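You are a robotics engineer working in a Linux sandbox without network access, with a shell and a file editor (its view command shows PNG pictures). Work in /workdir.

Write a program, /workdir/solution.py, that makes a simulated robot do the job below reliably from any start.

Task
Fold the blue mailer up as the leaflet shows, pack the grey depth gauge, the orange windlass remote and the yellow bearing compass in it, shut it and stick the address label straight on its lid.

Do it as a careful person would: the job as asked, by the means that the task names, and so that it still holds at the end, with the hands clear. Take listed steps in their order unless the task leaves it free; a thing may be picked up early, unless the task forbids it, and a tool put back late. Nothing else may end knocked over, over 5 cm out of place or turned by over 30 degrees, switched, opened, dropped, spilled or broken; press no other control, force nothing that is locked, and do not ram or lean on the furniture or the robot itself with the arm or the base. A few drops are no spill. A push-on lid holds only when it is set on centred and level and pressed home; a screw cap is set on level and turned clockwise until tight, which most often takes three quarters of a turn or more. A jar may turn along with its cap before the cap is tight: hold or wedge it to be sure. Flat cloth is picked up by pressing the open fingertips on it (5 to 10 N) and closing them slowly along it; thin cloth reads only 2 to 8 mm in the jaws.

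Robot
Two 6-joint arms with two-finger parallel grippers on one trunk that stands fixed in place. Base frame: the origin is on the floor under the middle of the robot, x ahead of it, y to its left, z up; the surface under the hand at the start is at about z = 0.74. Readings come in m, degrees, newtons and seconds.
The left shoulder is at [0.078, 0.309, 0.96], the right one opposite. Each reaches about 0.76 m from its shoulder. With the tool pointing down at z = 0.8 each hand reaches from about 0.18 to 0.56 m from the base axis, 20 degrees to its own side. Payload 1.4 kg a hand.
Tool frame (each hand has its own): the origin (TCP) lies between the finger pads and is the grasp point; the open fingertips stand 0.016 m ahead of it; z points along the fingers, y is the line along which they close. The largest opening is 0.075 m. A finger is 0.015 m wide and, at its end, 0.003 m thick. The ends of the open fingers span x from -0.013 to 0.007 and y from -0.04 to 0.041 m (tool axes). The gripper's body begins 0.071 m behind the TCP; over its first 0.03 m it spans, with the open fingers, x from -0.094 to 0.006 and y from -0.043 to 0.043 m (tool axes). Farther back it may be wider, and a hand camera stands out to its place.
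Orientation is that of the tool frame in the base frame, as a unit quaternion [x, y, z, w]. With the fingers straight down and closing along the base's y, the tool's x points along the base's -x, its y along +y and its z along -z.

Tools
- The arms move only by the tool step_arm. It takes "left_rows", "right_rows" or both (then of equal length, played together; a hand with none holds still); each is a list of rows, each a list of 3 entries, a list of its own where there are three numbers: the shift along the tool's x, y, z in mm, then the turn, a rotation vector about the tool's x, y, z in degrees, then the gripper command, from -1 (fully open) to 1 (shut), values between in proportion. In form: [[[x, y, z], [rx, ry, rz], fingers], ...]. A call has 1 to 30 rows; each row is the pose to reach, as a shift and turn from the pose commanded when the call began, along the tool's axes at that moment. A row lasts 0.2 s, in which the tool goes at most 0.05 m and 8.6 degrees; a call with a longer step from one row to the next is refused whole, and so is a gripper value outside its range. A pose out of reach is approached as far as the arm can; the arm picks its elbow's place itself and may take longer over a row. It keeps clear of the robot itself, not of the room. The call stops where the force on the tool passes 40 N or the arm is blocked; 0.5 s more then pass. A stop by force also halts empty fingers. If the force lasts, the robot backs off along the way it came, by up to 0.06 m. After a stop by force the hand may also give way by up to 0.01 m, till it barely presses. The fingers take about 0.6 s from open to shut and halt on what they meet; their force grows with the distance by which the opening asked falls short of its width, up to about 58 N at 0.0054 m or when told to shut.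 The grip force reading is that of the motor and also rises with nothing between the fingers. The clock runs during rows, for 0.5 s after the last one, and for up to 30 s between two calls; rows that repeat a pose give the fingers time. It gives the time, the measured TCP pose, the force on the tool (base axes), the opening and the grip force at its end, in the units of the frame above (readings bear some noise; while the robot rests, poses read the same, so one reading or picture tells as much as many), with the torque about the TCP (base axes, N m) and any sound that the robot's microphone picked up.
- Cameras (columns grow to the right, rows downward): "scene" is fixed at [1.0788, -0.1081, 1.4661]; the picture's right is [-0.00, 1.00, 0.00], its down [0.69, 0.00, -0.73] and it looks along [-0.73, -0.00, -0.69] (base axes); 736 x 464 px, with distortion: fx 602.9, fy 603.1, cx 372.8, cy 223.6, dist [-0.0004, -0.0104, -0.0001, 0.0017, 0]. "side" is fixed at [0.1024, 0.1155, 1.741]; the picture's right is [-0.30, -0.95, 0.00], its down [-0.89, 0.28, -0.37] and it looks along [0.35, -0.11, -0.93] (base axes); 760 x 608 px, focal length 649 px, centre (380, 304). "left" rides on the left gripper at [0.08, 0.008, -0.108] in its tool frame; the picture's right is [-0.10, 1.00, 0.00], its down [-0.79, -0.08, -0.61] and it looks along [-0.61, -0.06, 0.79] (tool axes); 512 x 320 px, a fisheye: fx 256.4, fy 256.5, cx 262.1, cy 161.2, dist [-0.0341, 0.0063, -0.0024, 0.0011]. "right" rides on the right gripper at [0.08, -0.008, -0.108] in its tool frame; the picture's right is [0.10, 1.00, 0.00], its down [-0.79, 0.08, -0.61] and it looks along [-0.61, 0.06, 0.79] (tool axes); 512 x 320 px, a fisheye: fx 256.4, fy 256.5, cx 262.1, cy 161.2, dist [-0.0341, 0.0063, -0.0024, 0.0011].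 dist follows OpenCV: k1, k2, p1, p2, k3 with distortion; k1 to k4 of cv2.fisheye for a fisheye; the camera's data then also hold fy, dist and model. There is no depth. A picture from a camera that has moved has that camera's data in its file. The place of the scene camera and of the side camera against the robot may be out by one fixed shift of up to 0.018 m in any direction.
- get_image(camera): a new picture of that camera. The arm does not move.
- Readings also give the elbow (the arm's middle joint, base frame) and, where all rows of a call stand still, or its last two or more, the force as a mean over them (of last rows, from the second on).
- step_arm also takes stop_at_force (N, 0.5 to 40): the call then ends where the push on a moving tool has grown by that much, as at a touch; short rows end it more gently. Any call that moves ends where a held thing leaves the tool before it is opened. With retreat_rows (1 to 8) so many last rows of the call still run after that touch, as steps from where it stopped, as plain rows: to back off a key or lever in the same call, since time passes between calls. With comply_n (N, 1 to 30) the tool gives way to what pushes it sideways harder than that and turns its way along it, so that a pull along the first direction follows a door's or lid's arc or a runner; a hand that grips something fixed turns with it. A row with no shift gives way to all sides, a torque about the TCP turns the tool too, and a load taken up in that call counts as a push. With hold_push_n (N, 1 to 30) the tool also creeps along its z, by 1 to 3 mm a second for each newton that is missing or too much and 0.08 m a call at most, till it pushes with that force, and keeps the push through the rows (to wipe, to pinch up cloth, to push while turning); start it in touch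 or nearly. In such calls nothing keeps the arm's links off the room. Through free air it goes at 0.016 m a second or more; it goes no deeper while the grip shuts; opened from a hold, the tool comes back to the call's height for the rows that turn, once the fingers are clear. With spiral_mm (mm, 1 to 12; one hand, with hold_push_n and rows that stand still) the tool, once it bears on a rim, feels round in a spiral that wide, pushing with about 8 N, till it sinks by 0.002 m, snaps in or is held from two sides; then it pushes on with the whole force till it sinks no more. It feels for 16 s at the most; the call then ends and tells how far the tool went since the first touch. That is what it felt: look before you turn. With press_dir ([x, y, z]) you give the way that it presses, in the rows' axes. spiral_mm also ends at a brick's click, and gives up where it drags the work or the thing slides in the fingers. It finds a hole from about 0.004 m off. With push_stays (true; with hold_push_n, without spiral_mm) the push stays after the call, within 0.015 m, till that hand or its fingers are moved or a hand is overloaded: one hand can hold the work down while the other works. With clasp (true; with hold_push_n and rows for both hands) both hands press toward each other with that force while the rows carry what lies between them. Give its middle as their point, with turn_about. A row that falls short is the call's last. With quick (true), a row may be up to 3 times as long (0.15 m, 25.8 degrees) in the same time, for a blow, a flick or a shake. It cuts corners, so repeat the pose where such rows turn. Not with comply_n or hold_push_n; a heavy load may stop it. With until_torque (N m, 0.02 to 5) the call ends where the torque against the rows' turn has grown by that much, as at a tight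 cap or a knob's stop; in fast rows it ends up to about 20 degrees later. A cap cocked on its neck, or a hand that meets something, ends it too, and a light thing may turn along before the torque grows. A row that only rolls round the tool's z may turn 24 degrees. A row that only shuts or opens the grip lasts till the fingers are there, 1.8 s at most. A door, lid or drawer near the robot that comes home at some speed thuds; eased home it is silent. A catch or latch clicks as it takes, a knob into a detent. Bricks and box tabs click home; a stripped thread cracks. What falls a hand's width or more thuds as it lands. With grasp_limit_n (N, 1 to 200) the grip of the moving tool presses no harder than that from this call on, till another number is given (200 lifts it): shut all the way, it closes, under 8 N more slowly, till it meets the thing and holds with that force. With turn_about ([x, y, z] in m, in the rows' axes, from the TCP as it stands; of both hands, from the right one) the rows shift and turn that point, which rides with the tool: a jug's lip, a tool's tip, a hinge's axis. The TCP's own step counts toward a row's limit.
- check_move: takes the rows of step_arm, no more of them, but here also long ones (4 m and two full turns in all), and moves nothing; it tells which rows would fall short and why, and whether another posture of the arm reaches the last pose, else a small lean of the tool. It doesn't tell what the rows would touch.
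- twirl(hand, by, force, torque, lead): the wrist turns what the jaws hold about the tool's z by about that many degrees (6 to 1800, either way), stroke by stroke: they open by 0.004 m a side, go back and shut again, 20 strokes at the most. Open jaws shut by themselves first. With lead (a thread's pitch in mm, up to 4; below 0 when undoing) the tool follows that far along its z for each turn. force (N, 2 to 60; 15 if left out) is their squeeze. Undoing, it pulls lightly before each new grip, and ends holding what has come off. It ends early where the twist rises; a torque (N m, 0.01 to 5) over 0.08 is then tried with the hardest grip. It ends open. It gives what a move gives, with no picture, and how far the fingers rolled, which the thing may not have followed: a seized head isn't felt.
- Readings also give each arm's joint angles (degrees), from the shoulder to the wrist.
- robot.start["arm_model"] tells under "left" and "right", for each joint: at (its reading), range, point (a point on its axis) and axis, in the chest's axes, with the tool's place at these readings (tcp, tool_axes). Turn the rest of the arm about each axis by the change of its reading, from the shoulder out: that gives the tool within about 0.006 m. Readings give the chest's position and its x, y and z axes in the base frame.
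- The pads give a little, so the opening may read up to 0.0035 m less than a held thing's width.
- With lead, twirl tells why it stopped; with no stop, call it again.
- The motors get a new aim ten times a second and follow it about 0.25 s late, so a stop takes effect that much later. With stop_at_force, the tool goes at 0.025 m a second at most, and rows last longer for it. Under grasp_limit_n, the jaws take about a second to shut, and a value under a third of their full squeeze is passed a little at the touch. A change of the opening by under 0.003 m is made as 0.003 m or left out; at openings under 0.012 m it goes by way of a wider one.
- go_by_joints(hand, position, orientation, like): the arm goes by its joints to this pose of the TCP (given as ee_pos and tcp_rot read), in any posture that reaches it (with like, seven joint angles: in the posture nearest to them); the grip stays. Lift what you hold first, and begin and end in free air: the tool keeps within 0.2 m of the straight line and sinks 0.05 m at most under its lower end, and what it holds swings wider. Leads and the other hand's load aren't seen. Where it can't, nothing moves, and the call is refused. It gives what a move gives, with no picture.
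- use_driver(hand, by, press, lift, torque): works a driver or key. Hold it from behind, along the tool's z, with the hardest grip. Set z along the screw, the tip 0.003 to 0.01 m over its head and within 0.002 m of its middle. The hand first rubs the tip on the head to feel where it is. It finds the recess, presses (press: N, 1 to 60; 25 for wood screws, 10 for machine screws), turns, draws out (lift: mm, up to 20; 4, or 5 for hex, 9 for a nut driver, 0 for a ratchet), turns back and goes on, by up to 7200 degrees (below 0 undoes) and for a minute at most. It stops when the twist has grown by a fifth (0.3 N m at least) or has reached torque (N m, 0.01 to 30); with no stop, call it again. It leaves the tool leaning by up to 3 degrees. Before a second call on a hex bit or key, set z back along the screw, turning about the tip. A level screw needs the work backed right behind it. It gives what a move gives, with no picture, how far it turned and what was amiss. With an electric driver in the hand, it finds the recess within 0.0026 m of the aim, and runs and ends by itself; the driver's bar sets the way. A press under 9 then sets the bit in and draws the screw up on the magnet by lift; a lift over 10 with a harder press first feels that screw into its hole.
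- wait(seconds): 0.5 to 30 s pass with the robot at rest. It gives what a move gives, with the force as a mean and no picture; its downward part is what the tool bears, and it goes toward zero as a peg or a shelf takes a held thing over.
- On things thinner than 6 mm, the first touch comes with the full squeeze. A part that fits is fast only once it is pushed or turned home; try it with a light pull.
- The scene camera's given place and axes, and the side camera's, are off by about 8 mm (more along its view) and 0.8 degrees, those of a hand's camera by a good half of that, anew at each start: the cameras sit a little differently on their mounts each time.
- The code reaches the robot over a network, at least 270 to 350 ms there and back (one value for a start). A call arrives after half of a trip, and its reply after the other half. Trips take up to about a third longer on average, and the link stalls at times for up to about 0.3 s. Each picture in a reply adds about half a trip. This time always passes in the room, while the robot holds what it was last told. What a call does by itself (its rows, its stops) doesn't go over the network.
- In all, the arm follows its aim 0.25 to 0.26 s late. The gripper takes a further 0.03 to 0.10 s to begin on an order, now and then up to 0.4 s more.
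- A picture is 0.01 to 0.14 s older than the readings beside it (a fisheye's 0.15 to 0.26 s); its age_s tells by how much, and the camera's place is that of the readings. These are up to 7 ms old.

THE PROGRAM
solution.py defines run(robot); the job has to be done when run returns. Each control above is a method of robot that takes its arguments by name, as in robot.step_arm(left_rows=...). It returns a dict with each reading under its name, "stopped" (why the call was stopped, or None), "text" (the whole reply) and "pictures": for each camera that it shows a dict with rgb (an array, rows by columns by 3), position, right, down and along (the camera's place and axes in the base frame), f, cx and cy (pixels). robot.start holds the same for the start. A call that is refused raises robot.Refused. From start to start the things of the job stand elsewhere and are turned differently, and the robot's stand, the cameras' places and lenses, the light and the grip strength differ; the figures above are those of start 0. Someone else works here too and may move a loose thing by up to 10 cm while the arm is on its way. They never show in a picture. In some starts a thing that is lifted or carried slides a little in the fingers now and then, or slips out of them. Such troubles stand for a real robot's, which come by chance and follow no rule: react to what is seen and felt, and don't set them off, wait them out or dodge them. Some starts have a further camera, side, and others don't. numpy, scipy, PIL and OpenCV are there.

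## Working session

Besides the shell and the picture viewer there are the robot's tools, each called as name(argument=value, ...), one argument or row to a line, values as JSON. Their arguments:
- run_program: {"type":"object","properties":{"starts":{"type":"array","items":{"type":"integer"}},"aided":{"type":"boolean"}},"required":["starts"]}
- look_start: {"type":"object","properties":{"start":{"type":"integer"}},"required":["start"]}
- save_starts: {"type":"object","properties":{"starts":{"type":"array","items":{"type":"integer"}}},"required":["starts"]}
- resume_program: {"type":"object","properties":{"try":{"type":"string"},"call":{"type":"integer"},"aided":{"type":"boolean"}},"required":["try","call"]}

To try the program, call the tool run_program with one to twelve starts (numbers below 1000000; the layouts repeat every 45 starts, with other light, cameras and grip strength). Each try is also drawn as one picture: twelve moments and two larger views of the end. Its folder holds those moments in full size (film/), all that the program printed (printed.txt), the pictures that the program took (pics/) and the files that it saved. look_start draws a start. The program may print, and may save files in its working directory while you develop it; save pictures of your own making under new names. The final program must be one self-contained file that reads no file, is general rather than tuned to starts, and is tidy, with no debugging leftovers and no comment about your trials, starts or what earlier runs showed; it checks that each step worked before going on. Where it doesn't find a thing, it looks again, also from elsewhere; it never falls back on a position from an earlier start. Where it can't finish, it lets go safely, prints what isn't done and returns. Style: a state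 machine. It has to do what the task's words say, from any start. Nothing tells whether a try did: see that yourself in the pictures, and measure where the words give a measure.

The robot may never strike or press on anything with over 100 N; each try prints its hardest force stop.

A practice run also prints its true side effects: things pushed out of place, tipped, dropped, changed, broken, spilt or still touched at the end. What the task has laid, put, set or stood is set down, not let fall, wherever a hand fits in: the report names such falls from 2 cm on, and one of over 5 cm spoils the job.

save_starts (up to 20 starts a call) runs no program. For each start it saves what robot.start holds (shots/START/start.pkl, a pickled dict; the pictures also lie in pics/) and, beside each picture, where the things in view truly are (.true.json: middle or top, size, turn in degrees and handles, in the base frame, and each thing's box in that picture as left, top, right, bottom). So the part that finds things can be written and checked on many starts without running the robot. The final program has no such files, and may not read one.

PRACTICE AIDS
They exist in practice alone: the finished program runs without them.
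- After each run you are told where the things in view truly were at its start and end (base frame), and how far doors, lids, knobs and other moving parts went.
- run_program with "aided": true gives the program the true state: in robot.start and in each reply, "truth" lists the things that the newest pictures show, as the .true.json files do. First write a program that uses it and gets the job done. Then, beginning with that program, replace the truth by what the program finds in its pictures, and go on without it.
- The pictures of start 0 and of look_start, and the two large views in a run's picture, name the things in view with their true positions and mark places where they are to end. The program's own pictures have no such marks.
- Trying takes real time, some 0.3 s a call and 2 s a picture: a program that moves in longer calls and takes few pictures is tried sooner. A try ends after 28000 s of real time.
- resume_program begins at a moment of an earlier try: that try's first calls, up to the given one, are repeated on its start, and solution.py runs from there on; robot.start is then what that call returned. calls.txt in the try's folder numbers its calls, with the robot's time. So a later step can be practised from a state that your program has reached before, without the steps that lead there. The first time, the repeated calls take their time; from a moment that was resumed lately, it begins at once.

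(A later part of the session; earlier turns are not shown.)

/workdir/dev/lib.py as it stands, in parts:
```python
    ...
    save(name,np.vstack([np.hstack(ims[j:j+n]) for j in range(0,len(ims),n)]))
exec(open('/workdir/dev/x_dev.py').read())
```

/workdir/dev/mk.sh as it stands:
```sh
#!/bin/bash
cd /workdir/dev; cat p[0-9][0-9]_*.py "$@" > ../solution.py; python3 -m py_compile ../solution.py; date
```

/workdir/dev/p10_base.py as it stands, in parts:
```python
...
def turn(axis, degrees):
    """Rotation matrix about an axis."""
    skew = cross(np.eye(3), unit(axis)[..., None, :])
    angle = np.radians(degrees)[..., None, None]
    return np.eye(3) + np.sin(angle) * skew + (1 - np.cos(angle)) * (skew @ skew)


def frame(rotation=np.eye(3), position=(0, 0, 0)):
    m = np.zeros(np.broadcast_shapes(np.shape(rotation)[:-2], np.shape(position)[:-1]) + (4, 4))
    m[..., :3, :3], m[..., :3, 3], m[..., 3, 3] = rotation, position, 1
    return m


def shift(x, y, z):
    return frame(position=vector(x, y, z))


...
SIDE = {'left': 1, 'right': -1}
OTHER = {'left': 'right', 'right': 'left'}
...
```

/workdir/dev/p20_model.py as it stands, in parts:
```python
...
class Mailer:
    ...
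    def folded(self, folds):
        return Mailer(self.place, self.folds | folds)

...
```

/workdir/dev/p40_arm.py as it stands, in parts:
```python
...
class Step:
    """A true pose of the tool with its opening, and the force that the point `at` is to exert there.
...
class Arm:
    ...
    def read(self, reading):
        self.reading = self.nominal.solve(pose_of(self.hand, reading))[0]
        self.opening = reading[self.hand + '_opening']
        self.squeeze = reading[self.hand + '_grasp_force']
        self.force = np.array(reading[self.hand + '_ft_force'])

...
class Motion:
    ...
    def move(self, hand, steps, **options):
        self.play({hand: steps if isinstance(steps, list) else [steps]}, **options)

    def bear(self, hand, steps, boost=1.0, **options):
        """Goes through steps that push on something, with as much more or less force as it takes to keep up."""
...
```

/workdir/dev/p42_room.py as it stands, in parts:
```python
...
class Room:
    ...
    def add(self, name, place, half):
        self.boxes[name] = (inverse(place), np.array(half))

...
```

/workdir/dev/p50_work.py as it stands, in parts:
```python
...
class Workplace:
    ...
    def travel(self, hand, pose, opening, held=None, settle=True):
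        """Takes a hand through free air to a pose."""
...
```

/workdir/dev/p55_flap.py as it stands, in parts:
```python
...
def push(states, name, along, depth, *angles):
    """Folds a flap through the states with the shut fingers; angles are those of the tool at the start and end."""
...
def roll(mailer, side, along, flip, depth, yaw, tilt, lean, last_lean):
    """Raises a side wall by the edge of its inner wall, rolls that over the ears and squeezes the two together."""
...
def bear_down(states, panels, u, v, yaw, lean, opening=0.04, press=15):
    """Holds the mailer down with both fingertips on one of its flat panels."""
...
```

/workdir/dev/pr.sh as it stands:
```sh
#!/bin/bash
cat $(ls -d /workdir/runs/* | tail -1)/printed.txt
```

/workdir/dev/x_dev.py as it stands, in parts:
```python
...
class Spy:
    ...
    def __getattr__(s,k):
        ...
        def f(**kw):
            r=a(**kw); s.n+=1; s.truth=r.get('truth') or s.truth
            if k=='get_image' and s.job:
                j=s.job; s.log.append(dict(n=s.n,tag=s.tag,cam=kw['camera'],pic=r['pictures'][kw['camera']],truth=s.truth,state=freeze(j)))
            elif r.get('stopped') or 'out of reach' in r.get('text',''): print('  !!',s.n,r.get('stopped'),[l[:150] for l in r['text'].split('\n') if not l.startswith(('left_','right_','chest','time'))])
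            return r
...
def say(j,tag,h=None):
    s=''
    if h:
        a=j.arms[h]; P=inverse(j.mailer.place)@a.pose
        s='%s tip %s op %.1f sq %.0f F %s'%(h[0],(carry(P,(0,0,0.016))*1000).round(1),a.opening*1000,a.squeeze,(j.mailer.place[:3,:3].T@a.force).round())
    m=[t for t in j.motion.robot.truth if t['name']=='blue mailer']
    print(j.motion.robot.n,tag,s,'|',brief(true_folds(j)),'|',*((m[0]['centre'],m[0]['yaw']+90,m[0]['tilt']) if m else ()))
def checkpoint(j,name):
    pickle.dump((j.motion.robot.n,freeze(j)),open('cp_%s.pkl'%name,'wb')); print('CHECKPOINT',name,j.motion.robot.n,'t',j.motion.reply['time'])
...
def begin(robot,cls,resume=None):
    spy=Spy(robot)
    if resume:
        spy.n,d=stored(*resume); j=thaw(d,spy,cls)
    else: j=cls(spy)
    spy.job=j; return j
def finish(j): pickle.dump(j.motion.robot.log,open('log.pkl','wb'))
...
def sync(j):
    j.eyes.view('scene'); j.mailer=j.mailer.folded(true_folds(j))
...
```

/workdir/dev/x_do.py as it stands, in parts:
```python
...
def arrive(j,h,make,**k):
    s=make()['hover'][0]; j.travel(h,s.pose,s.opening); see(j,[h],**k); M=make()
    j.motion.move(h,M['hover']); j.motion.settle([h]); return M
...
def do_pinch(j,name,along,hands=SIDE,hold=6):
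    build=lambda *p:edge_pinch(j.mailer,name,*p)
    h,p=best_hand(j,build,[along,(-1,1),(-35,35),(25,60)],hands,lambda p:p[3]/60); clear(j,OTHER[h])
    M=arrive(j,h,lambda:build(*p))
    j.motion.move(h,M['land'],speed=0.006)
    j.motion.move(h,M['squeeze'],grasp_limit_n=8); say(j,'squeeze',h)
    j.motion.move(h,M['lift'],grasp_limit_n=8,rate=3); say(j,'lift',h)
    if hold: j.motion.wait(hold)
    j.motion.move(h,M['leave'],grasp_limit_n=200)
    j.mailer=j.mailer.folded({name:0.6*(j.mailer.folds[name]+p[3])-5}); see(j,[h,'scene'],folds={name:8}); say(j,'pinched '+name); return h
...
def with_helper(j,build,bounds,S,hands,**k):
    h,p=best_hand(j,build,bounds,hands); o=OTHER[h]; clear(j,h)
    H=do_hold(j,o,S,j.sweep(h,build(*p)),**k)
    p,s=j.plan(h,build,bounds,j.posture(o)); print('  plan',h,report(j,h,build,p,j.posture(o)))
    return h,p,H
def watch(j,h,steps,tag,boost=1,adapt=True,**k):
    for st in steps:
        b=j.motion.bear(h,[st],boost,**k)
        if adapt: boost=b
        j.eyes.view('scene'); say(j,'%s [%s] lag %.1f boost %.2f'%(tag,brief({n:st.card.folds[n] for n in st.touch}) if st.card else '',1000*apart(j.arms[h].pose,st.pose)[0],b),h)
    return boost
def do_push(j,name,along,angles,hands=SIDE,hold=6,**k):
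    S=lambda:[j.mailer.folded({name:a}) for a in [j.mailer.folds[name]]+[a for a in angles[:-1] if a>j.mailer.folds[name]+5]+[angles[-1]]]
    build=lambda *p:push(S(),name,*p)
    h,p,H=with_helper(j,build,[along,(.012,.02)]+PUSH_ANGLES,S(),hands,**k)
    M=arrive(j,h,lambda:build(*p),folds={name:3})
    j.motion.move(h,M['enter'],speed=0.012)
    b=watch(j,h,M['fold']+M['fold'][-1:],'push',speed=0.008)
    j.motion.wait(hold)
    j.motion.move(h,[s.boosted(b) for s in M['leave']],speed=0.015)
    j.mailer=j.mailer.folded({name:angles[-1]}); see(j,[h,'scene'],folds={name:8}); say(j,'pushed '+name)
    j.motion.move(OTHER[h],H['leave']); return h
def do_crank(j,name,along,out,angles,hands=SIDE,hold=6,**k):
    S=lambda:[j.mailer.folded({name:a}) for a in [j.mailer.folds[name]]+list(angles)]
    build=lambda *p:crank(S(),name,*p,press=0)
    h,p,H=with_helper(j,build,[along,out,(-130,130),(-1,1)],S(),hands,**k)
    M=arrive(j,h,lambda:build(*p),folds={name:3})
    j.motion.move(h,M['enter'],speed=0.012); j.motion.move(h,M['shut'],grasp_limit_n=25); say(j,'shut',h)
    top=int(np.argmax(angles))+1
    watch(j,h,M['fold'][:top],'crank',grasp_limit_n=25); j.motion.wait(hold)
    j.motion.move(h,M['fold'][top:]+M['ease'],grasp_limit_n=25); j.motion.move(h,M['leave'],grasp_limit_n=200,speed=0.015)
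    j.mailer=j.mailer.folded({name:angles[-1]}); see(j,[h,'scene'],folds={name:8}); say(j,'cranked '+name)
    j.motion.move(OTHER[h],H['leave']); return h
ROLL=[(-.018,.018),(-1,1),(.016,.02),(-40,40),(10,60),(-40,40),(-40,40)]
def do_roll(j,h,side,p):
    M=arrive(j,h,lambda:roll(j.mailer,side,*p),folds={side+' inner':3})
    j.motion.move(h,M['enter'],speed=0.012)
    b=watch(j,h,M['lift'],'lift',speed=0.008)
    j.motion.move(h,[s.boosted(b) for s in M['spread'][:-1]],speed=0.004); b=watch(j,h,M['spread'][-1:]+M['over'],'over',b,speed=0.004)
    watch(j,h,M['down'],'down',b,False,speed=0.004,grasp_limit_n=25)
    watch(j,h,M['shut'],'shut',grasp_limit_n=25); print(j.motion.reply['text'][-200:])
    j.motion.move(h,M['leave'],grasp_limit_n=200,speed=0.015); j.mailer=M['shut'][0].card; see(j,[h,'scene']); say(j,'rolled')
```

```bash
cd /workdir/dev; ./pr.sh | cut -c1-170 | sed 's/| \[0\..*//'
```

```text
  plan right [ -0.103   0.029 -66.692   0.746] [2.2 2.  2.  2.  2.  2.  1.8 1.6]
  hold left [   0.187    0.057 -104.427  -39.264] [1.8 2.  2.  2.  2.  2.  4.4]
  plan right [ -0.105   0.021 -75.785   0.124] [2.7 2.  2.  2.  2.  1.7 1.7 1.6]
  look ['right'] q 0.78 [ 0.382 -0.028] right front ear 3/-1
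102 shut r tip [ -68.2 -119.7   42.8] op 2.3 sq 26 F [-1. -0.  0.] | RfrontE=2 Rinner=10 front=78 
104 crank [RfrontE=30] lag 1.1 boost 1.00 r tip [ -59.6 -117.2   45.6] op 2.3 sq 25 F [-2.  0. -0.] | RfrontE=29 Rinner=10 front=78 
106 crank [RfrontE=60] lag 1.4 boost 1.00 r tip [ -52.7 -110.1   46. ] op 2.3 sq 25 F [-2. -1.  1.] | RfrontE=59 front=79 Rinner=10 
108 crank [RfrontE=90] lag 1.5 boost 1.00 r tip [ -50.2 -101.    47.2] op 2.3 sq 26 F [ 0.  0. -2.] | RfrontE=90 front=79 Rinner=10 
110 crank [RfrontE=110] lag 1.5 boost 1.00 r tip [-50.7 -94.3  47.7] op 2.3 sq 25 F [ 1.  0. -0.] | RfrontE=109 front=78 Rinner=10 
112 crank [RfrontE=128] lag 2.1 boost 1.00 r tip [-53.3 -89.   46.6] op 2.3 sq 26 F [-1.  0. -0.] | RfrontE=127 front=79 Rinner=10 
  look ['right', 'scene'] q 0.82 [ 0.382 -0.029] right front ear 77/75
117 cranked right front ear  | RfrontE=75 front=79 Rinner=10 
CHECKPOINT ear 118 t 246.5
  plan right [ -0.012  -0.235 -17.014  25.   ] [5.4 2.  2.  0.5 2.  0.5]
  look ['right'] q 0.75 [ 0.384 -0.029] 
130 squeeze r tip [  -9.3 -211.2    0.4] op 62.7 sq 9 F [-1.  2. 12.] | Rinner=10 RfrontE=74 front=79 
131 lift r tip [  -9.1 -204.6   14.1] op 58.5 sq 21 F [-3. -0. 19.] | Rinner=35 RfrontE=74 front=79 
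  look ['right', 'scene'] q 0.83 [ 0.383 -0.03 ] right inner 18/16
135 pinched right inner  | Rinner=16 RfrontE=74 front=79 
  plan right [ -0.012  -0.977 -17.275  25.   ] [5.4 2.  2.  0.4 2.  0.4]
  look ['right'] q 0.76 [ 0.383 -0.028] 
143 squeeze r tip [  -9.8 -208.7    0. ] op 67.6 sq 10 F [-0. -0. 15.] | Rinner=16 RfrontE=74 front=79 
144 lift r tip [  -9.4 -201.2   13.4] op 63.8 sq 7 F [-1.  0. 18.] | Rinner=37 Rtop=4 RfrontE=74 front=79 
  look ['right', 'scene'] q 0.82 [ 0.382 -0.028] right inner 19/18
148 pinched right inner  | Rinner=18 RfrontE=74 front=79 
CHECKPOINT pinched 149 t 301.8
  plan right [ -0.002  -0.438   0.018  10.888  10.    -40.     -4.361] [3.3 2.  2.  0.9 1.3 0.9 0.9]
  hold left [ 0.021  0.073 39.128  9.344] [3.9 2.  1.6 2.  2.  2.  1.8]
  plan right [ -0.003  -0.774   0.017   9.883  10.789 -39.243  11.99 ] [1.  2.  1.8 0.8 1.4 0.9 0.8]
  look ['right'] q 0.58 [ 0.383 -0.025] 
162 lift [Rinner=18] lag 4.0 boost 1.00 r tip [  -1.9 -243.     5.1] op 0.0 sq 45 F [ 0. -1. -2.] | Rinner=18 front=79 
164 lift [Router=6 Rtop=6 Rinner=24] lag 4.7 boost 0.74 r tip [  -2.6 -233.7   33.3] op 0.0 sq 45 F [-0. -2. -1.] | Rinner=25 Rtop=5 Router=5 front=79 RfrontE=74 
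166 lift [Router=16 Rtop=10 Rinner=48] lag 4.5 boost 0.97 r tip [  -3.4 -198.    70.3] op 0.0 sq 45 F [-2. -1.  0.] | Rinner=47 Rtop=13 Router=12 RfrontE=74 front=79 | [0
168 lift [Router=32 Rtop=12 Rinner=50] lag 1.5 boost 0.89 r tip [  -4.1 -164.7   91. ] op 0.0 sq 45 F [-1. -1.  1.] | Rinner=59 Rtop=13 Router=26 RfrontE=74 front=79 | [0
170 lift [Router=50 Rtop=14 Rinner=50] lag 2.4 boost 0.91 r tip [  -3.6 -132.5  106.5] op 0.0 sq 45 F [-1. -1.  0.] | Rinner=58 Rtop=11 RfrontE=76 Router=46 front=78 | [0
172 lift [Router=70 Rtop=16 Rinner=50] lag 2.6 boost 0.99 r tip [ -3.7 -93.2 109.3] op 0.0 sq 46 F [ 0. -0.  0.] | Rinner=58 Rtop=11 Router=67 RfrontE=82 front=74 
174 lift [Router=88 Rtop=22 Rinner=50] lag 2.7 boost 0.94 r tip [ -3.8 -56.4  94.7] op 0.0 sq 45 F [-4. -1.  2.] | Rinner=64 Rtop=11 Router=86 RfrontE=88 front=74 
177 over [Router=90 Rtop=30 Rinner=50] lag 5.6 boost 0.65 r tip [ -4.1 -87.7  81.4] op 72.2 sq 0 F [0. 0. 2.] | Rinner=83 Rtop=10 Router=84 RfrontE=87 front=74 
179 over [Router=90 Rtop=44 Rinner=50] lag 3.9 boost 0.63 r tip [ -4.4 -86.8  71.9] op 72.2 sq 0 F [ 0. -1.  2.] | Rinner=91 Rtop=10 Router=83 RfrontE=87 front=74 
181 over [Router=90 Rtop=55 Rinner=55] lag 6.6 boost 0.96 r tip [ -4.6 -85.6  64. ] op 66.1 sq 0 F [2. 1. 3.] | Rinner=99 Rtop=10 Router=82 RfrontE=90 front=74 
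183 down [Router=90 Rtop=60 Rinner=60] lag 3.3 boost 1.17 r tip [ -5.8 -80.4  52.7] op 51.3 sq 0 F [2. 1. 2.] | Rinner=108 Rtop=10 Router=90 RfrontE=90 front=75 
185 down [Router=90 Rtop=66 Rinner=66] lag 4.8 boost 1.24 r tip [ -5.9 -86.3  44.5] op 43.3 sq 0 F [-1.  0.  2.] | Rinner=120 Rtop=9 Router=90 RfrontE=91 front=75 
187 down [Router=90 Rtop=72 Rinner=72] lag 10.4 boost 2.20 r tip [ -4.8 -88.8  43.9] op 38.0 sq 8 F [3. 0. 7.] | Rinner=120 Rtop=13 Router=90 RfrontE=90 front=76 
189 down [Router=90 Rtop=78 Rinner=78] lag 15.6 boost 2.20 r tip [ -4.8 -91.2  43.6] op 33.1 sq 17 F [ 1. -1.  7.] | Rinner=120 Rtop=19 Router=90 RfrontE=90 front=76 | [0
191 down [Router=90 Rtop=84 Rinner=84] lag 19.5 boost 2.20 r tip [ -5.1 -92.2  43.5] op 28.9 sq 20 F [-1. -0.  7.] | Rtop=25 Rinner=117 Router=90 RfrontE=90 front=77 | [0
193 shut [Router=90 Rtop=90 Rinner=90] lag 21.9 boost 1.00 r tip [ -5.6 -94.8  43.5] op 27.0 sq 21 F [-2. -1.  5.] | Rtop=27 Rinner=117 Router=90 RfrontE=90 front=77 | [0
195 shut [Router=90 Rtop=90 Rinner=90] lag 21.9 boost 1.00 r tip [ -5.3 -95.   43.6] op 25.1 sq 21 F [-2. -0.  6.] | Rtop=30 Rinner=117 Router=90 RfrontE=90 front=78 | [0
741, -0.1981, 1.1099]
right joints allow a turn about the tool's z of: [110.0, -130.0]
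chest position: [-0.0002, -0.0001, 0.9599]
chest axes: [[1.0, 0.0, 0.0003], [0.0, 1.0, 0.0], [-0.0003, 0.0, 1.0]]
  look ['right', 'scene'] q 0.62 [ 0.383 -0.026] right inner 90/80 right top 90/14 right outer 90/66 right front ear 75/83
198 rolled  | Rinner=80 Rtop=14 Router=66 RfrontE=83 front=78 
CHECKPOINT rolled 199 t 380.1
```

```bash
cd /workdir/dev
python3 - <<'E'
s=open('x_dev.py').read()
s=s.replace("elif r.get('stopped') or 'out of reach' in r.get('text',''):","elif r.get('stopped') or any(w in r.get('text','') for w in('out of reach','sound','click','heard')):")
s=s.replace("""'|',*((m[0]['centre'],m[0]['yaw']+90,m[0]['tilt']) if m else ()))""","""'|',*((m[0]['centre'],m[0]['yaw']+90,m[0]['tilt']) if m and 'lag' not in tag else ()))""")
open('x_dev.py','w').write(s)
s=open('x_do.py').read()
s=s.replace("""grasp_limit_n=25); print(j.motion.reply['text'][-200:])
""","""grasp_limit_n=25)
    s=M['shut'][0]
    watch(j,h,[Step(shift(0,0,-d)@s.pose,s.opening,-f*Z,told=0) for d,f in ((0.002,5),(0.004,10),(0.004,20))],'press',1,False,grasp_limit_n=25)
    watch(j,h,[s],'hard',grasp_limit_n=200)
""")
open('x_do.py','w').write(s)
E
cat > e16.py <<'E'
def run(robot):
    j=begin(robot,Workplace,('018','survey'))
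    try:
        do_pinch(j,'left inner',(-.012,.012)); sync(j); checkpoint(j,'pinched')
        build=lambda *p:roll(j.mailer,'left',*p)
        h,p,H=with_helper(j,build,ROLL,[j.mailer],['left'])
        do_roll(j,h,'left',p)
        j.motion.move(OTHER[h],H['leave']); checkpoint(j,'rolled')
    finally: finish(j)
E
./mk.sh x_dev.py x_do.py e16.py
```

```text
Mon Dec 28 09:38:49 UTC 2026
```

resume_program(
  try="018_start14",
  call=33,
  aided=true,
)

```text
start 14: the program ran to its end; ended at 180 s after 74 calls; force stops 0; side effects: ml box left inner is still touched; picture: runs/027_start14/film.png
truly, at the start (base frame, m): blue mailer middle [0.394, -0.033, 0.741], turned -76.0 degrees; grey depth gauge middle [0.628, 0.269, 0.758], turned -97.0 degrees; blue mailer inside top [0.397, -0.032, 0.743], turned -76.0 degrees; orange windlass remote middle [0.538, 0.275, 0.758], turned -90.0 degrees; yellow bearing compass middle [0.454, 0.281, 0.758], turned -94.0 degrees; address label middle [0.533, -0.335, 0.815], turned -53.0 degrees; blue mailer front wall middle [0.302, -0.057, 0.741], turned to 0.0 degrees (shut 90.0, open 0.0); blue mailer right front ear middle [0.334, -0.18, 0.741], turned to -0.0 degrees (shut 90.0, open 0.0); blue mailer right outer wall middle [0.427, -0.166, 0.741], turned to 0.0 degrees (shut 90.0, open 0.0); blue mailer right wall top middle [0.436, -0.202, 0.741], turned to 0.0 degrees (shut 90.0, open 0.0); blue mailer right inner wall middle [0.445, -0.237, 0.741], turned to 0.0 degrees (shut 90.0, open 0.0); blue mailer left front ear middle [0.271, 0.067, 0.741], turned to -0.0 degrees (shut 90.0, open 0.0); blue mailer right back ear middle [0.516, -0.134, 0.741], turned to 0.0 degrees (shut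 90.0, open 0.0); blue mailer back wall middle [0.486, -0.01, 0.741], turned to -0.0 degrees (shut 90.0, open 0.0); blue mailer left outer wall middle [0.36, 0.099, 0.741], turned to 0.0 degrees (shut 90.0, open 0.0); blue mailer left wall top middle [0.351, 0.135, 0.741], turned to 0.0 degrees (shut 90.0, open 0.0)
truly, at the end (base frame, m): blue mailer middle [0.394, -0.033, 0.742], turned -76.0 degrees; grey depth gauge middle [0.628, 0.269, 0.758], turned -97.0 degrees; blue mailer inside top [0.398, -0.032, 0.743], turned -76.0 degrees; orange windlass remote middle [0.538, 0.275, 0.758], turned -90.0 degrees; yellow bearing compass middle [0.454, 0.281, 0.758], turned -94.0 degrees; address label middle [0.533, -0.335, 0.815], turned -53.0 degrees; blue mailer left inner wall middle [0.375, 0.041, 0.843], turned to 19.1 degrees (shut 90.0, open 0.0); blue mailer left wall top middle [0.371, 0.056, 0.811], turned to 0.8 degrees (shut 90.0, open 0.0); blue mailer left outer wall middle [0.37, 0.062, 0.775], turned to 98.8 degrees (shut 90.0, open 0.0); blue mailer right outer wall middle [0.428, -0.166, 0.742], turned to 0.0 degrees (shut 90.0, open 0.0); blue mailer right front ear middle [0.334, -0.18, 0.742], turned to 0.0 degrees (shut 90.0, open 0.0); blue mailer front wall middle [0.302, -0.056, 0.742], turned to 0.0 degrees (shut 90.0, open 0.0); blue mailer right wall top middle [0.437, -0.202, 0.742], turned to -0.0 degrees (shut 90.0, open 0.0); blue mailer left back ear middle [0.454, 0.113, 0.742], turned to 0.0 degrees (shut 90.0, open 0.0); blue mailer right back ear middle [0.516, -0.134, 0.742], turned to 0.0 degrees (shut 90.0, open 0.0); blue mailer right inner wall middle [0.446, -0.237, 0.742], turned to -0.0 degrees (shut 90.0, open 0.0)
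truly, parts that move: blue mailer front wall turns from 90 (shut) to 0 (open) degrees: 0 at the start, 0 to 0 on the way, 0 at the end; blue mailer right front ear turns from 90 (shut) to 0 (open) degrees: -0 at the start, -0 to -0 on the way, 0 at the end; blue mailer right outer wall turns from 90 (shut) to 0 (open) degrees: 0 at the start, 0 to 0 on the way, 0 at the end; blue mailer right wall top turns from 90 (shut) to 0 (open) degrees: 0 at the start, 0 to 0 on the way, -0 at the end; blue mailer right inner wall turns from 90 (shut) to 0 (open) degrees: 0 at the start, 0 to 0 on the way, -0 at the end; blue mailer left front ear turns from 90 (shut) to 0 (open) degrees: -0 at the start, -0 to -0 on the way, -0 at the end; blue mailer right back ear turns from 90 (shut) to 0 (open) degrees: 0 at the start, 0 to 0 on the way, 0 at the end; blue mailer back wall turns from 90 (shut) to 0 (open) degrees: -0 at the start, -0 to -0 on the way, -0 at the end
1.  1. -1.] | Linner=37 Ltop=11 Louter=39 |
70 lift [Louter=50 Ltop=14 Linner=50] lag 0.7 boost 0.76 l tip [  7.5 132.3 105. ] op 0.0 sq 43 F [-2.  2.  0.] | Linner=33 Ltop=9 Louter=60 |
72 lift [Louter=70 Ltop=16 Linner=50] lag 0.7 boost 0.75 l tip [  7.7  93.1 107.6] op 0.0 sq 43 F [-0.  2.  0.] | Linner=30 Ltop=7 Louter=84 |
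74 lift [Louter=88 Ltop=22 Linner=50] lag 2.4 boost 0.62 l tip [ 8.5 55.4 93.3] op 0.0 sq 44 F [0. 1. 0.] | Linner=29 Ltop=7 Louter=106 |
77 over [Louter=90 Ltop=30 Linner=50] lag 2.4 boost 0.41 l tip [10.2 90.4 81.6] op 71.8 sq 0 F [ 1. -1.  0.] | Ltop=4 Linner=24 Louter=117 |
79 over [Louter=90 Ltop=44 Linner=50] lag 1.9 boost 0.47 l tip [ 9.6 89.1 72.6] op 71.8 sq 0 F [ 1. -0.  1.] | Ltop=4 Linner=24 Louter=122 |
81 over [Louter=90 Ltop=55 Linner=55] lag 2.5 boost 0.43 l tip [ 8.  88.3 57.8] op 65.7 sq 0 F [-0.  1.  1.] | Ltop=3 Louter=131 Linner=21 |
83 down [Louter=90 Ltop=60 Linner=60] lag 1.4 boost 0.53 l tip [ 8.6 80.8 50.7] op 49.8 sq 0 F [ 0. -0.  0.] | Ltop=2 Louter=136 Linner=20 |
85 down [Louter=90 Ltop=66 Linner=66] lag 5.1 boost 0.91 l tip [10.  79.7 44.7] op 42.9 sq 0 F [-0. -1.  3.] | Ltop=2 Louter=138 Linner=20 |
87 down [Louter=90 Ltop=72 Linner=72] lag 2.6 boost 0.81 l tip [ 8.5 85.9 35.7] op 35.7 sq 0 F [0. 0. 2.] | Louter=139 Linner=20 |
89 down [Louter=90 Ltop=78 Linner=78] lag 3.3 boost 1.11 l tip [ 8.5 89.4 30.4] op 28.9 sq 0 F [ 1. -0.  3.] | Louter=138 Linner=20 |
91 down [Louter=90 Ltop=84 Linner=84] lag 3.2 boost 1.81 l tip [ 9.2 95.9 26.5] op 20.9 sq 0 F [0. 0. 1.] | Louter=132 Linner=20 |
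93 shut [Louter=90 Ltop=90 Linner=90] lag 2.6 boost 1.00 l tip [  9.1 100.6  23.9] op 9.5 sq 0 F [0. 1. 1.] | Louter=105 Linner=19 |
95 shut [Louter=90 Ltop=90 Linner=90] lag 2.9 boost 1.00 l tip [  9.8 102.1  23.4] op 0.0 sq 43 F [ 0. -0. -0.] | Louter=105 Linner=19 |
97 press [] lag 11.1 boost 0.44 l tip [  8.6 106.5  10.2] op 0.0 sq 44 F [0. 1. 1.] | Louter=108 Linner=19 |
99 press [] lag 22.5 boost 0.40 l tip [  6.4 111.9  -1.9] op 0.0 sq 44 F [1. 1. 8.] | Louter=111 Linner=19 |
101 press [] lag 24.3 boost 0.68 l tip [  6.7 113.4  -3.2] op 0.0 sq 44 F [ 1. -1. 12.] | Louter=111 Linner=19 |
103 hard [Louter=90 Ltop=90 Linner=90] lag 3.7 boost 1.00 l tip [  9.4 103.9  21. ] op 0.0 sq 43 F [ 0.  1. -0.] | Louter=105 Linner=19 |
  look ['left', 'scene'] q 0.77 [ 0.381 -0.035] left inner 90/19 left top 90/1 left outer 90/99
106 rolled  | Linner=19 Louter=99 | [0.394, -0.033, 0.741] 14.0 0
CHECKPOINT rolled 107 t 179.5
```

```bash
cd /workdir/dev; ./pr.sh | cut -c1-170 | head -22
```

```text
  plan left [-0.012  0.235 -4.422 38.728] [1.3 1.6 2.  2.  1.6 0.9]
  look ['left'] q 0.78 [ 0.381 -0.036] 
41 squeeze l tip [-10.7 210.3  -1.4] op 66.1 sq 6 F [-0. -0. 16.] |  | [0.393, -0.033, 0.742] 14.0 0
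42 lift l tip [ -8.6 201.8  18.5] op 60.8 sq 7 F [-1.  2. 18.] | Linner=38 | [0.394, -0.033, 0.742] 14.0 0
  look ['left', 'scene'] q 0.80 [ 0.381 -0.036] 
46 pinched left inner  | Linner=18 | [0.394, -0.033, 0.742] 14.0 0
CHECKPOINT pinched 47 t 90.7
  plan left [ 0.011  0.388  0.016 -0.279 43.012  0.539 -0.152] [2.8 2.  2.  2.  1.8 2.  1.6]
  hold right [ -0.028  -0.071  31.964 -36.207] [3.2 2.  1.6 2.  2.  2.  1.8]
  plan left [ 0.008  0.917  0.016  0.399 44.977  0.382 -0.354] [2.8 2.  2.  2.  1.7 2.  1.7]
  look ['left'] q 0.78 [ 0.383 -0.035] 
62 lift [Linner=18] lag 2.6 boost 1.00 l tip [  5.9 231.8   5.4] op 0.0 sq 43 F [ 0. -1. -0.] | Linner=18 |
64 lift [Louter=6 Ltop=6 Linner=24] lag 2.0 boost 0.91 l tip [  6.1 222.9  33.3] op 0.0 sq 43 F [-1.  1. -1.] | Linner=25 Ltop=5 Louter=7 |
66 lift [Louter=16 Ltop=10 Linner=48] lag 2.8 boost 0.80 l tip [  6.2 190.3  70.9] op 0.0 sq 43 F [ 1.  2. -1.] | Linner=39 Ltop=12 Louter=20 |
68 lift [Louter=32 Ltop=12 Linner=50] lag 1.7 boost 0.77 l tip [  7.1 164.8  92.2] op 0.0 sq 44 F [ 1.  1. -1.] | Linner=37 Ltop=11 Louter=39 |
70 lift [Louter=50 Ltop=14 Linner=50] lag 0.7 boost 0.76 l tip [  7.5 132.3 105. ] op 0.0 sq 43 F [-2.  2.  0.] | Linner=33 Ltop=9 Louter=60 |
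72 lift [Louter=70 Ltop=16 Linner=50] lag 0.7 boost 0.75 l tip [  7.7  93.1 107.6] op 0.0 sq 43 F [-0.  2.  0.] | Linner=30 Ltop=7 Louter=84 |
74 lift [Louter=88 Ltop=22 Linner=50] lag 2.4 boost 0.62 l tip [ 8.5 55.4 93.3] op 0.0 sq 44 F [0. 1. 0.] | Linner=29 Ltop=7 Louter=106 |
77 over [Louter=90 Ltop=30 Linner=50] lag 2.4 boost 0.41 l tip [10.2 90.4 81.6] op 71.8 sq 0 F [ 1. -1.  0.] | Ltop=4 Linner=24 Louter=117 |
79 over [Louter=90 Ltop=44 Linner=50] lag 1.9 boost 0.47 l tip [ 9.6 89.1 72.6] op 71.8 sq 0 F [ 1. -0.  1.] | Ltop=4 Linner=24 Louter=122 |
81 over [Louter=90 Ltop=55 Linner=55] lag 2.5 boost 0.43 l tip [ 8.  88.3 57.8] op 65.7 sq 0 F [-0.  1.  1.] | Ltop=3 Louter=131 Linner=21 |
83 down [Louter=90 Ltop=60 Linner=60] lag 1.4 boost 0.53 l tip [ 8.6 80.8 50.7] op 49.8 sq 0 F [ 0. -0.  0.] | Ltop=2 Louter=136 Linner=20 |
```

```bash
cd /workdir/dev; python3 - <<'E'
s=open('x_do.py').read()
s=s.replace("b=watch(j,h,M['fold']+M['fold'][-1:],'push',speed=0.008)","b=j.motion.bear(h,M['fold'],speed=0.008); b=watch(j,h,M['fold'][-1:],'push',b,speed=0.008)")
s=s.replace("watch(j,h,M['fold'][:top],'crank',grasp_limit_n=25);","j.motion.move(h,M['fold'][:top],grasp_limit_n=25); say(j,'top',h);")
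s=s.replace("; say(j,'squeeze',h)","").replace("; say(j,'shut',h)","").replace("hold=6","hold=10")
open('x_do.py','w').write(s)
E
cat > e16.py <<'E'
def run(robot):
    j=begin(robot,Workplace,('018','survey'))
    try:
        j.room.add('feeder',frame(turn(Z,37),(0.533+0.031-0.013,-0.335+0.023,0.777)),(0.06,0.06,0.038))
        for s in SIDE: do_pinch(j,s+' inner',(-.012,.012))
        for s in SIDE:
            do_pinch(j,s+' back ear',(.075,.104))
            do_push(j,s+' back ear',(.075,.104),(35,55,75,95,115,132,148,88),panels=('floor','back','lid'),u=(-.05,.24))
        checkpoint(j,'backears')
        do_pinch(j,'front',(-.085,.085))
        do_push(j,'front',(-.085,.085),(40,55,70,90,110,130,145,158,92)); checkpoint(j,'front')
        for s in SIDE: do_crank(j,s+' front ear',(-.112,-.085),(.02,.045),(30,60,90,120,147,120,88),panels=('floor','back','lid'),u=(-.05,.24))
        checkpoint(j,'ears')
        sync(j)
        build=lambda *p:roll(j.mailer,'right',*p)
        h,p,H=with_helper(j,build,ROLL,[j.mailer],['right'])
        do_roll(j,h,'right',p)
        j.motion.move(OTHER[h],H['leave']); checkpoint(j,'rolled')
    finally: finish(j)
E
./mk.sh x_dev.py x_do.py e16.py
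```

```text
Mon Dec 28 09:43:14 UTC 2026
```

resume_program(
  try="018_start14",
  call=33,
  aided=true,
)

```text
start 14: the program crashed; ended at 464 s after 144 calls; force stops 0; side effects: ml box left dust is still touched; picture: runs/028_start14/film.png
truly, at the start (base frame, m): blue mailer middle [0.394, -0.033, 0.741], turned -76.0 degrees; grey depth gauge middle [0.628, 0.269, 0.758], turned -97.0 degrees; blue mailer inside top [0.397, -0.032, 0.743], turned -76.0 degrees; orange windlass remote middle [0.538, 0.275, 0.758], turned -90.0 degrees; yellow bearing compass middle [0.454, 0.281, 0.758], turned -94.0 degrees; address label middle [0.533, -0.335, 0.815], turned -53.0 degrees; blue mailer front wall middle [0.302, -0.057, 0.741], turned to 0.0 degrees (shut 90.0, open 0.0); blue mailer right front ear middle [0.334, -0.18, 0.741], turned to -0.0 degrees (shut 90.0, open 0.0); blue mailer right outer wall middle [0.427, -0.166, 0.741], turned to 0.0 degrees (shut 90.0, open 0.0); blue mailer right wall top middle [0.436, -0.202, 0.741], turned to 0.0 degrees (shut 90.0, open 0.0); blue mailer right inner wall middle [0.445, -0.237, 0.741], turned to 0.0 degrees (shut 90.0, open 0.0); blue mailer left front ear middle [0.271, 0.067, 0.741], turned to -0.0 degrees (shut 90.0, open 0.0); blue mailer right back ear middle [0.516, -0.134, 0.741], turned to 0.0 degrees (shut 90.0, open 0.0); blue mailer back wall middle [0.486, -0.01, 0.741], turned to -0.0 degrees (shut 90.0, open 0.0); blue mailer left outer wall middle [0.36, 0.099, 0.741], turned to 0.0 degrees (shut 90.0, open 0.0); blue mailer left wall top middle [0.351, 0.135, 0.741], turned to 0.0 degrees (shut 90.0, open 0.0)
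truly, at the end (base frame, m): blue mailer middle [0.393, -0.031, 0.742], turned -76.0 degrees; grey depth gauge middle [0.628, 0.269, 0.758], turned -97.0 degrees; blue mailer inside top [0.397, -0.03, 0.743], turned -76.0 degrees; orange windlass remote middle [0.538, 0.275, 0.758], turned -90.0 degrees; yellow bearing compass middle [0.454, 0.281, 0.758], turned -94.0 degrees; address label middle [0.533, -0.335, 0.815], turned -53.0 degrees; blue mailer left lid wing middle [0.548, 0.128, 0.741], turned to 0.0 degrees (shut 90.0, open 0.0); blue mailer left front ear middle [0.28, 0.072, 0.764], turned to -0.0 degrees (shut 90.0, open 0.0); blue mailer lid middle [0.576, 0.015, 0.741], turned to 0.0 degrees (shut 90.0, open 0.0); blue mailer tuck flap middle [0.663, 0.037, 0.742], turned to 0.0 degrees (shut 90.0, open 0.0); blue mailer left back ear middle [0.459, 0.09, 0.769], turned to 86.1 degrees (shut 90.0, open 0.0); blue mailer left outer wall middle [0.36, 0.101, 0.742], turned to 0.0 degrees (shut 90.0, open 0.0); blue mailer front wall middle [0.311, -0.052, 0.765], turned to 44.9 degrees (shut 90.0, open 0.0); blue mailer left wall top middle [0.351, 0.137, 0.742], turned to -0.5 degrees (shut 90.0, open 0.0); blue mailer back wall middle [0.485, -0.008, 0.742], turned to -0.0 degrees (shut 90.0, open 0.0); blue mailer left inner wall middle [0.342, 0.171, 0.751], turned to 17.3 degrees (shut 90.0, open 0.0)
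truly, parts that move: blue mailer front wall turns from 90 (shut) to 0 (open) degrees: 0 at the start, 0 to 89.3 on the way, 44.9 at the end; blue mailer right front ear turns from 90 (shut) to 0 (open) degrees: -0 at the start, -0 to -0 on the way, 0 at the end; blue mailer right outer wall turns from 90 (shut) to 0 (open) degrees: 0 at the start, -0.1 to 0.1 on the way, 0.1 at the end; blue mailer right wall top turns from 90 (shut) to 0 (open) degrees: 0 at the start, -0.7 to 1.1 on the way, -0.7 at the end; blue mailer right inner wall turns from 90 (shut) to 0 (open) degrees: 0 at the start, 0 to 34.8 on the way, 13.2 at the end; blue mailer left front ear turns from 90 (shut) to 0 (open) degrees: -0 at the start, -0 to -0 on the way, -0 at the end; blue mailer right back ear turns from 90 (shut) to 0 (open) degrees: 0 at the start, 0 to 145.7 on the way, 86.7 at the end; blue mailer back wall turns from 90 (shut) to 0 (open) degrees: -0 at the start, -0 to -0 on the way, -0 at the end
  -0.052 43.677 34.415] [1.  2.  0.5 2.  0.9 0.6 0.5]
  plan right [ -0.085   0.012  59.959   1.433 -41.363  71.027  44.759 -45.   ] [1.  2.  0.9 1.5 1.9 1.3 1.1]
  look ['right'] q 0.59 [ 0.385 -0.028] right back ear 85/87 left back ear 89/86
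168 push [front=158] lag 4.2 boost 0.30 r tip [-14.8 -86.3  24. ] op 0.0 sq 40 F [-0. -0.  1.] | RbackE=87 front=45 Rinner=13 LbackE=86 |
  look ['right', 'scene'] q 0.56 [ 0.383 -0.03 ] right back ear 85/87 front 89/45 left back ear 90/86
172 pushed front  | RbackE=87 front=45 LbackE=86 Rinner=13 | [0.393, -0.031, 0.741] 14.0 0
CHECKPOINT front 173 t 436.7
  plan right [-0.1    0.039 92.377 -0.931] [1.7 2.  2.  2.  2.  1.1 1.5 1.6]
  hold left [  0.216   0.09  -86.551 -40.   ] [ 3.6  2.  -1.2  2.   2.   2.  -0.4]
  plan right [ -0.106   0.036 104.994  -0.159] [2.  2.  1.3 2.  2.  0.9 0.9 1.8]
  !! 177 None ['right hand out of reach, approached as far as the arm can: row 19 (row 19: the arm would meet the other arm; short by 0.006 m and 0.0 degrees)', "right joints allow a turn about the tool's z of: [170.0, -70.0]"]
Traceback (most recent call last):
  File "solution.py", line 1495, in run
    for s in SIDE: do_crank(j,s+' front ear',(-.112,-.085),(.02,.045),(30,60,90,120,147,120,88),panels=('floor','back','lid'),u=(-.05,.24))
                   ~~~~~~~~^^^^^^^^^^^^^^^^^^^^^^^^^^^^^^^^^^^^^^^^^^^^^^^^^^^^^^^^^^^^^^^^^^^^^^^^^^^^^^^^^^^^^^^^^^^^^^^^^^^^^^^^^^^^^^^^
  File "solution.py", line 1465, in do_crank
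    M=arrive(j,h,lambda:build(*p),folds={name:3})
  File "solution.py", line 1421, in arrive
    s=make()['hover'][0]; j.travel(h,s.pose,s.opening); see(j,[h],**k); M=make()
                          ~~~~~~~~^^^^^^^^^^^^^^^^^^^^
  File "solution.py", line 1060, in travel
    self.motion.move(hand, [Step(arm.true.tool(joints), opening) for joints in route])
    ~~~~~~~~~~~~~~~~^^^^^^^^^^^^^^^^^^^^^^^^^^^^^^^^^^^^^^^^^^^^^^^^^^^^^^^^^^^^^^^^^^
  File "solution.py", line 692, in move
    self.play({hand: steps if isinstance(steps, list) else [steps]}, **options)
    ~~~~~~~~~^^^^^^^^^^^^^^^^^^^^^^^^^^^^^^^^^^^^^^^^^^^^^^^^^^^^^^^^^^^^^^^^^^
  File "solution.py", line 689, in play
    raise Setback(self.reply['stopped'] or 'the arm fell short of a pose')
<run_path>.Setback: the arm fell short of a pose
```

```bash
cd /workdir/dev; ./pr.sh | cut -c1-190 | head -64
```

```text
  plan left [-0.012  0.235 -4.422 38.728] [1.3 1.6 2.  2.  1.6 0.9]
  look ['left'] q 0.78 [ 0.382 -0.036] 
39 lift l tip [ -7.  200.8  18.4] op 61.6 sq 11 F [-2.  1. 16.] | Linner=36 Ltop=2 | [0.394, -0.034, 0.742] 14.0 0
  look ['left', 'scene'] q 0.81 [ 0.381 -0.036] 
43 pinched left inner  | Linner=17 | [0.394, -0.034, 0.742] 14.0 0
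  plan right [ -0.012  -0.284 -28.601  35.451] [4.  2.  2.  0.9 1.7 0.9]
  look ['right'] q 0.67 [ 0.383 -0.033] 
51 lift r tip [  -9.3 -200.1   19.1] op 60.8 sq 6 F [-0. -0. 17.] | Rinner=34 | [0.394, -0.034, 0.742] 14.0 0
  look ['right', 'scene'] q 0.82 [ 0.382 -0.031] 
55 pinched right inner  | Rinner=13 | [0.394, -0.031, 0.742] 14.0 0
  plan right [  0.076   0.655 -26.288  36.347] [0.9 2.  2.  2.  1.7 0.9]
  look ['right'] q 0.75 [ 0.382 -0.033] 
65 lift r tip [ 74.7 114.3   9.1] op 33.1 sq 0 F [ 1.  0. 14.] | LbackE=5 Linner=17 | [0.394, -0.031, 0.742] 14.0 0
  look ['right', 'scene'] q 0.81 [ 0.382 -0.033] 
69 pinched left back ear  | LbackE=5 Linner=17 | [0.394, -0.033, 0.742] 14.0 0
  plan left [  0.094   0.012   1.879  19.074   1.018   6.472  25.536 -38.188] [4.9 2.  2.  2.  0.3 2.  0.3]
  hold right [  0.001  -0.061 100.925 -38.589] [2.3 2.  2.  2.  2.  2.  5.8]
  plan left [  0.089   0.012   1.791  18.957  -1.189 -12.73   35.809  -2.834] [5.7 2.  2.  2.  0.3 2.  0.3]
  look ['left'] q 0.78 [ 0.382 -0.034] 
91 push [LbackE=148] lag 2.4 boost 0.74 l tip [90.8 61.4 28. ] op 0.0 sq 45 F [-0.  1. -0.] | LbackE=145 |
  look ['left', 'scene'] q 0.80 [ 0.381 -0.033] left back ear 89/86
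95 pushed left back ear  | LbackE=86 | [0.394, -0.033, 0.741] 14.0 0
  plan right [  0.075  -0.018 -13.185  38.846] [1.6 2.  2.  2.  1.6 0.9]
  look ['right'] q 0.79 [ 0.382 -0.033] 
107 lift r tip [  79.8 -118.6   16. ] op 52.4 sq 7 F [-2. -2. 17.] | RbackE=38 Rinner=13 | [0.394, -0.033, 0.742] 14.0 0
  look ['right', 'scene'] q 0.81 [ 0.381 -0.031] left back ear 89/86
111 pinched right back ear  | RbackE=16 Rinner=13 LbackE=86 | [0.393, -0.031, 0.742] 14.0 0
  plan right [  0.104   0.015   9.649 -17.082 -33.492  24.375 -31.838 -40.661] [4.8 2.  2.  0.9 0.9 2.  0.9]
  hold left [   0.013    0.034 -109.681  -18.712] [5.4 2.  2.  2.  2.  2.  4.2]
  plan right [  0.094   0.013  15.558 -15.591 -28.98   16.295 -26.044 -42.216] [5.9 2.  1.9 1.1 1.5 2.  0.9]
  look ['right'] q 0.78 [ 0.381 -0.032] left back ear 89/86
131 push [RbackE=148] lag 3.1 boost 0.59 r tip [ 91.5 -66.4  28. ] op 0.0 sq 40 F [ 0. -1.  0.] | RbackE=145 LbackE=86 |
  look ['right', 'scene'] q 0.77 [ 0.38  -0.032] right back ear 85/87 left back ear 89/86
135 pushed right back ear  | RbackE=87 LbackE=86 Rinner=13 | [0.393, -0.031, 0.741] 14.0 0
CHECKPOINT backears 136 t 337.4
  plan left [ 0.085 -0.752 -4.386 38.669] [1.6 2.  2.  2.  1.7 0.9]
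  look ['left'] q 0.73 [ 0.379 -0.032] left back ear 89/86 right back ear 85/87
144 lift l tip [-86.2  81.9  17.8] op 62.7 sq 9 F [-1.  1. 16.] | front=38 Linner=17 LbackE=86 RbackE=87 | [0.393, -0.031, 0.742] 14.0 0
  look ['left', 'scene'] q 0.77 [ 0.38  -0.032] left back ear 89/86 right back ear 85/87
148 pinched front  | front=18 Linner=17 LbackE=86 RbackE=87 | [0.393, -0.031, 0.742] 14.0 0
  plan right [ -0.03    0.012  66.533   9.06  -31.303  63.779  25.265  -8.903] [1.6 1.7 2.  1.7 2.  2.  0.9]
  hold left [ 0.04  -0.052 43.677 34.415] [1.  2.  0.5 2.  0.9 0.6 0.5]
  plan right [ -0.085   0.012  59.959   1.433 -41.363  71.027  44.759 -45.   ] [1.  2.  0.9 1.5 1.9 1.3 1.1]
  look ['right'] q 0.59 [ 0.385 -0.028] right back ear 85/87 left back ear 89/86
168 push [front=158] lag 4.2 boost 0.30 r tip [-14.8 -86.3  24. ] op 0.0 sq 40 F [-0. -0.  1.] | RbackE=87 front=45 Rinner=13 LbackE=86 |
  look ['right', 'scene'] q 0.56 [ 0.383 -0.03 ] right back ear 85/87 front 89/45 left back ear 90/86
172 pushed front  | RbackE=87 front=45 LbackE=86 Rinner=13 | [0.393, -0.031, 0.741] 14.0 0
CHECKPOINT front 173 t 436.7
  plan right [-0.1    0.039 92.377 -0.931] [1.7 2.  2.  2.  2.  1.1 1.5 1.6]
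  hold left [  0.216   0.09  -86.551 -40.   ] [ 3.6  2.  -1.2  2.   2.   2.  -0.4]
  plan right [ -0.106   0.036 104.994  -0.159] [2.  2.  1.3 2.  2.  0.9 0.9 1.8]
  !! 177 None ['right hand out of reach, approached as far as the arm can: row 19 (row 19: the arm would meet the other arm; short by 0.006 m and 0.0 degrees)', "right joints allow a turn ab
Traceback (most recent call last):
  File "solution.py", line 1495, in run
    for s in SIDE: do_crank(j,s+' front ear',(-.112,-.085),(.02,.045),(30,60,90,120,147,120,88),panels=('floor','back','lid'),u=(-.05,.24))
                   ~~~~~~~~^^^^^^^^^^^^^^^^^^^^^^^^^^^^^^^^^^^^^^^^^^^^^^^^^^^^^^^^^^^^^^^^^^^^^^^^^^^^^^^^^^^^^^^^^^^^^^^^^^^^^^^^^^^^^^^^
  File "solution.py", line 1465, in do_crank
    M=arrive(j,h,lambda:build(*p),folds={name:3})
  File "solution.py", line 1421, in arrive
    s=make()['hover'][0]; j.travel(h,s.pose,s.opening); see(j,[h],**k); M=make()
```

```bash
cd /workdir/dev; cat > e17.py <<'E'
def run(robot):
    j=begin(robot,Workplace,('028',148))
    try:
        sync(j); name='front'
        S=[j.mailer.folded({name:a}) for a in (j.mailer.folds[name],40,55,70,90,110,130,145,158,92)]
        H=bear_down(S,['floor'],0.04,-0.052,43.677,34.415); h='left'
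        j.travel(h,H['hover'][0].pose,0.04,settle=False); j.motion.move(h,H['land'],speed=0.008)
        p=(-0.085,0.012,59.959,1.433,-41.363,71.027,44.759,-45.); h='right'
        M=arrive(j,h,lambda:push([j.mailer.folded(s.folds) for s in S],name,*p),folds={name:3})
        j.motion.move(h,M['enter'],speed=0.012)
        watch(j,h,M['fold'],'push',speed=0.008)
    finally: finish(j)
E
./mk.sh x_dev.py x_do.py e17.py
```

```text
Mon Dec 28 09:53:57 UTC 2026
```

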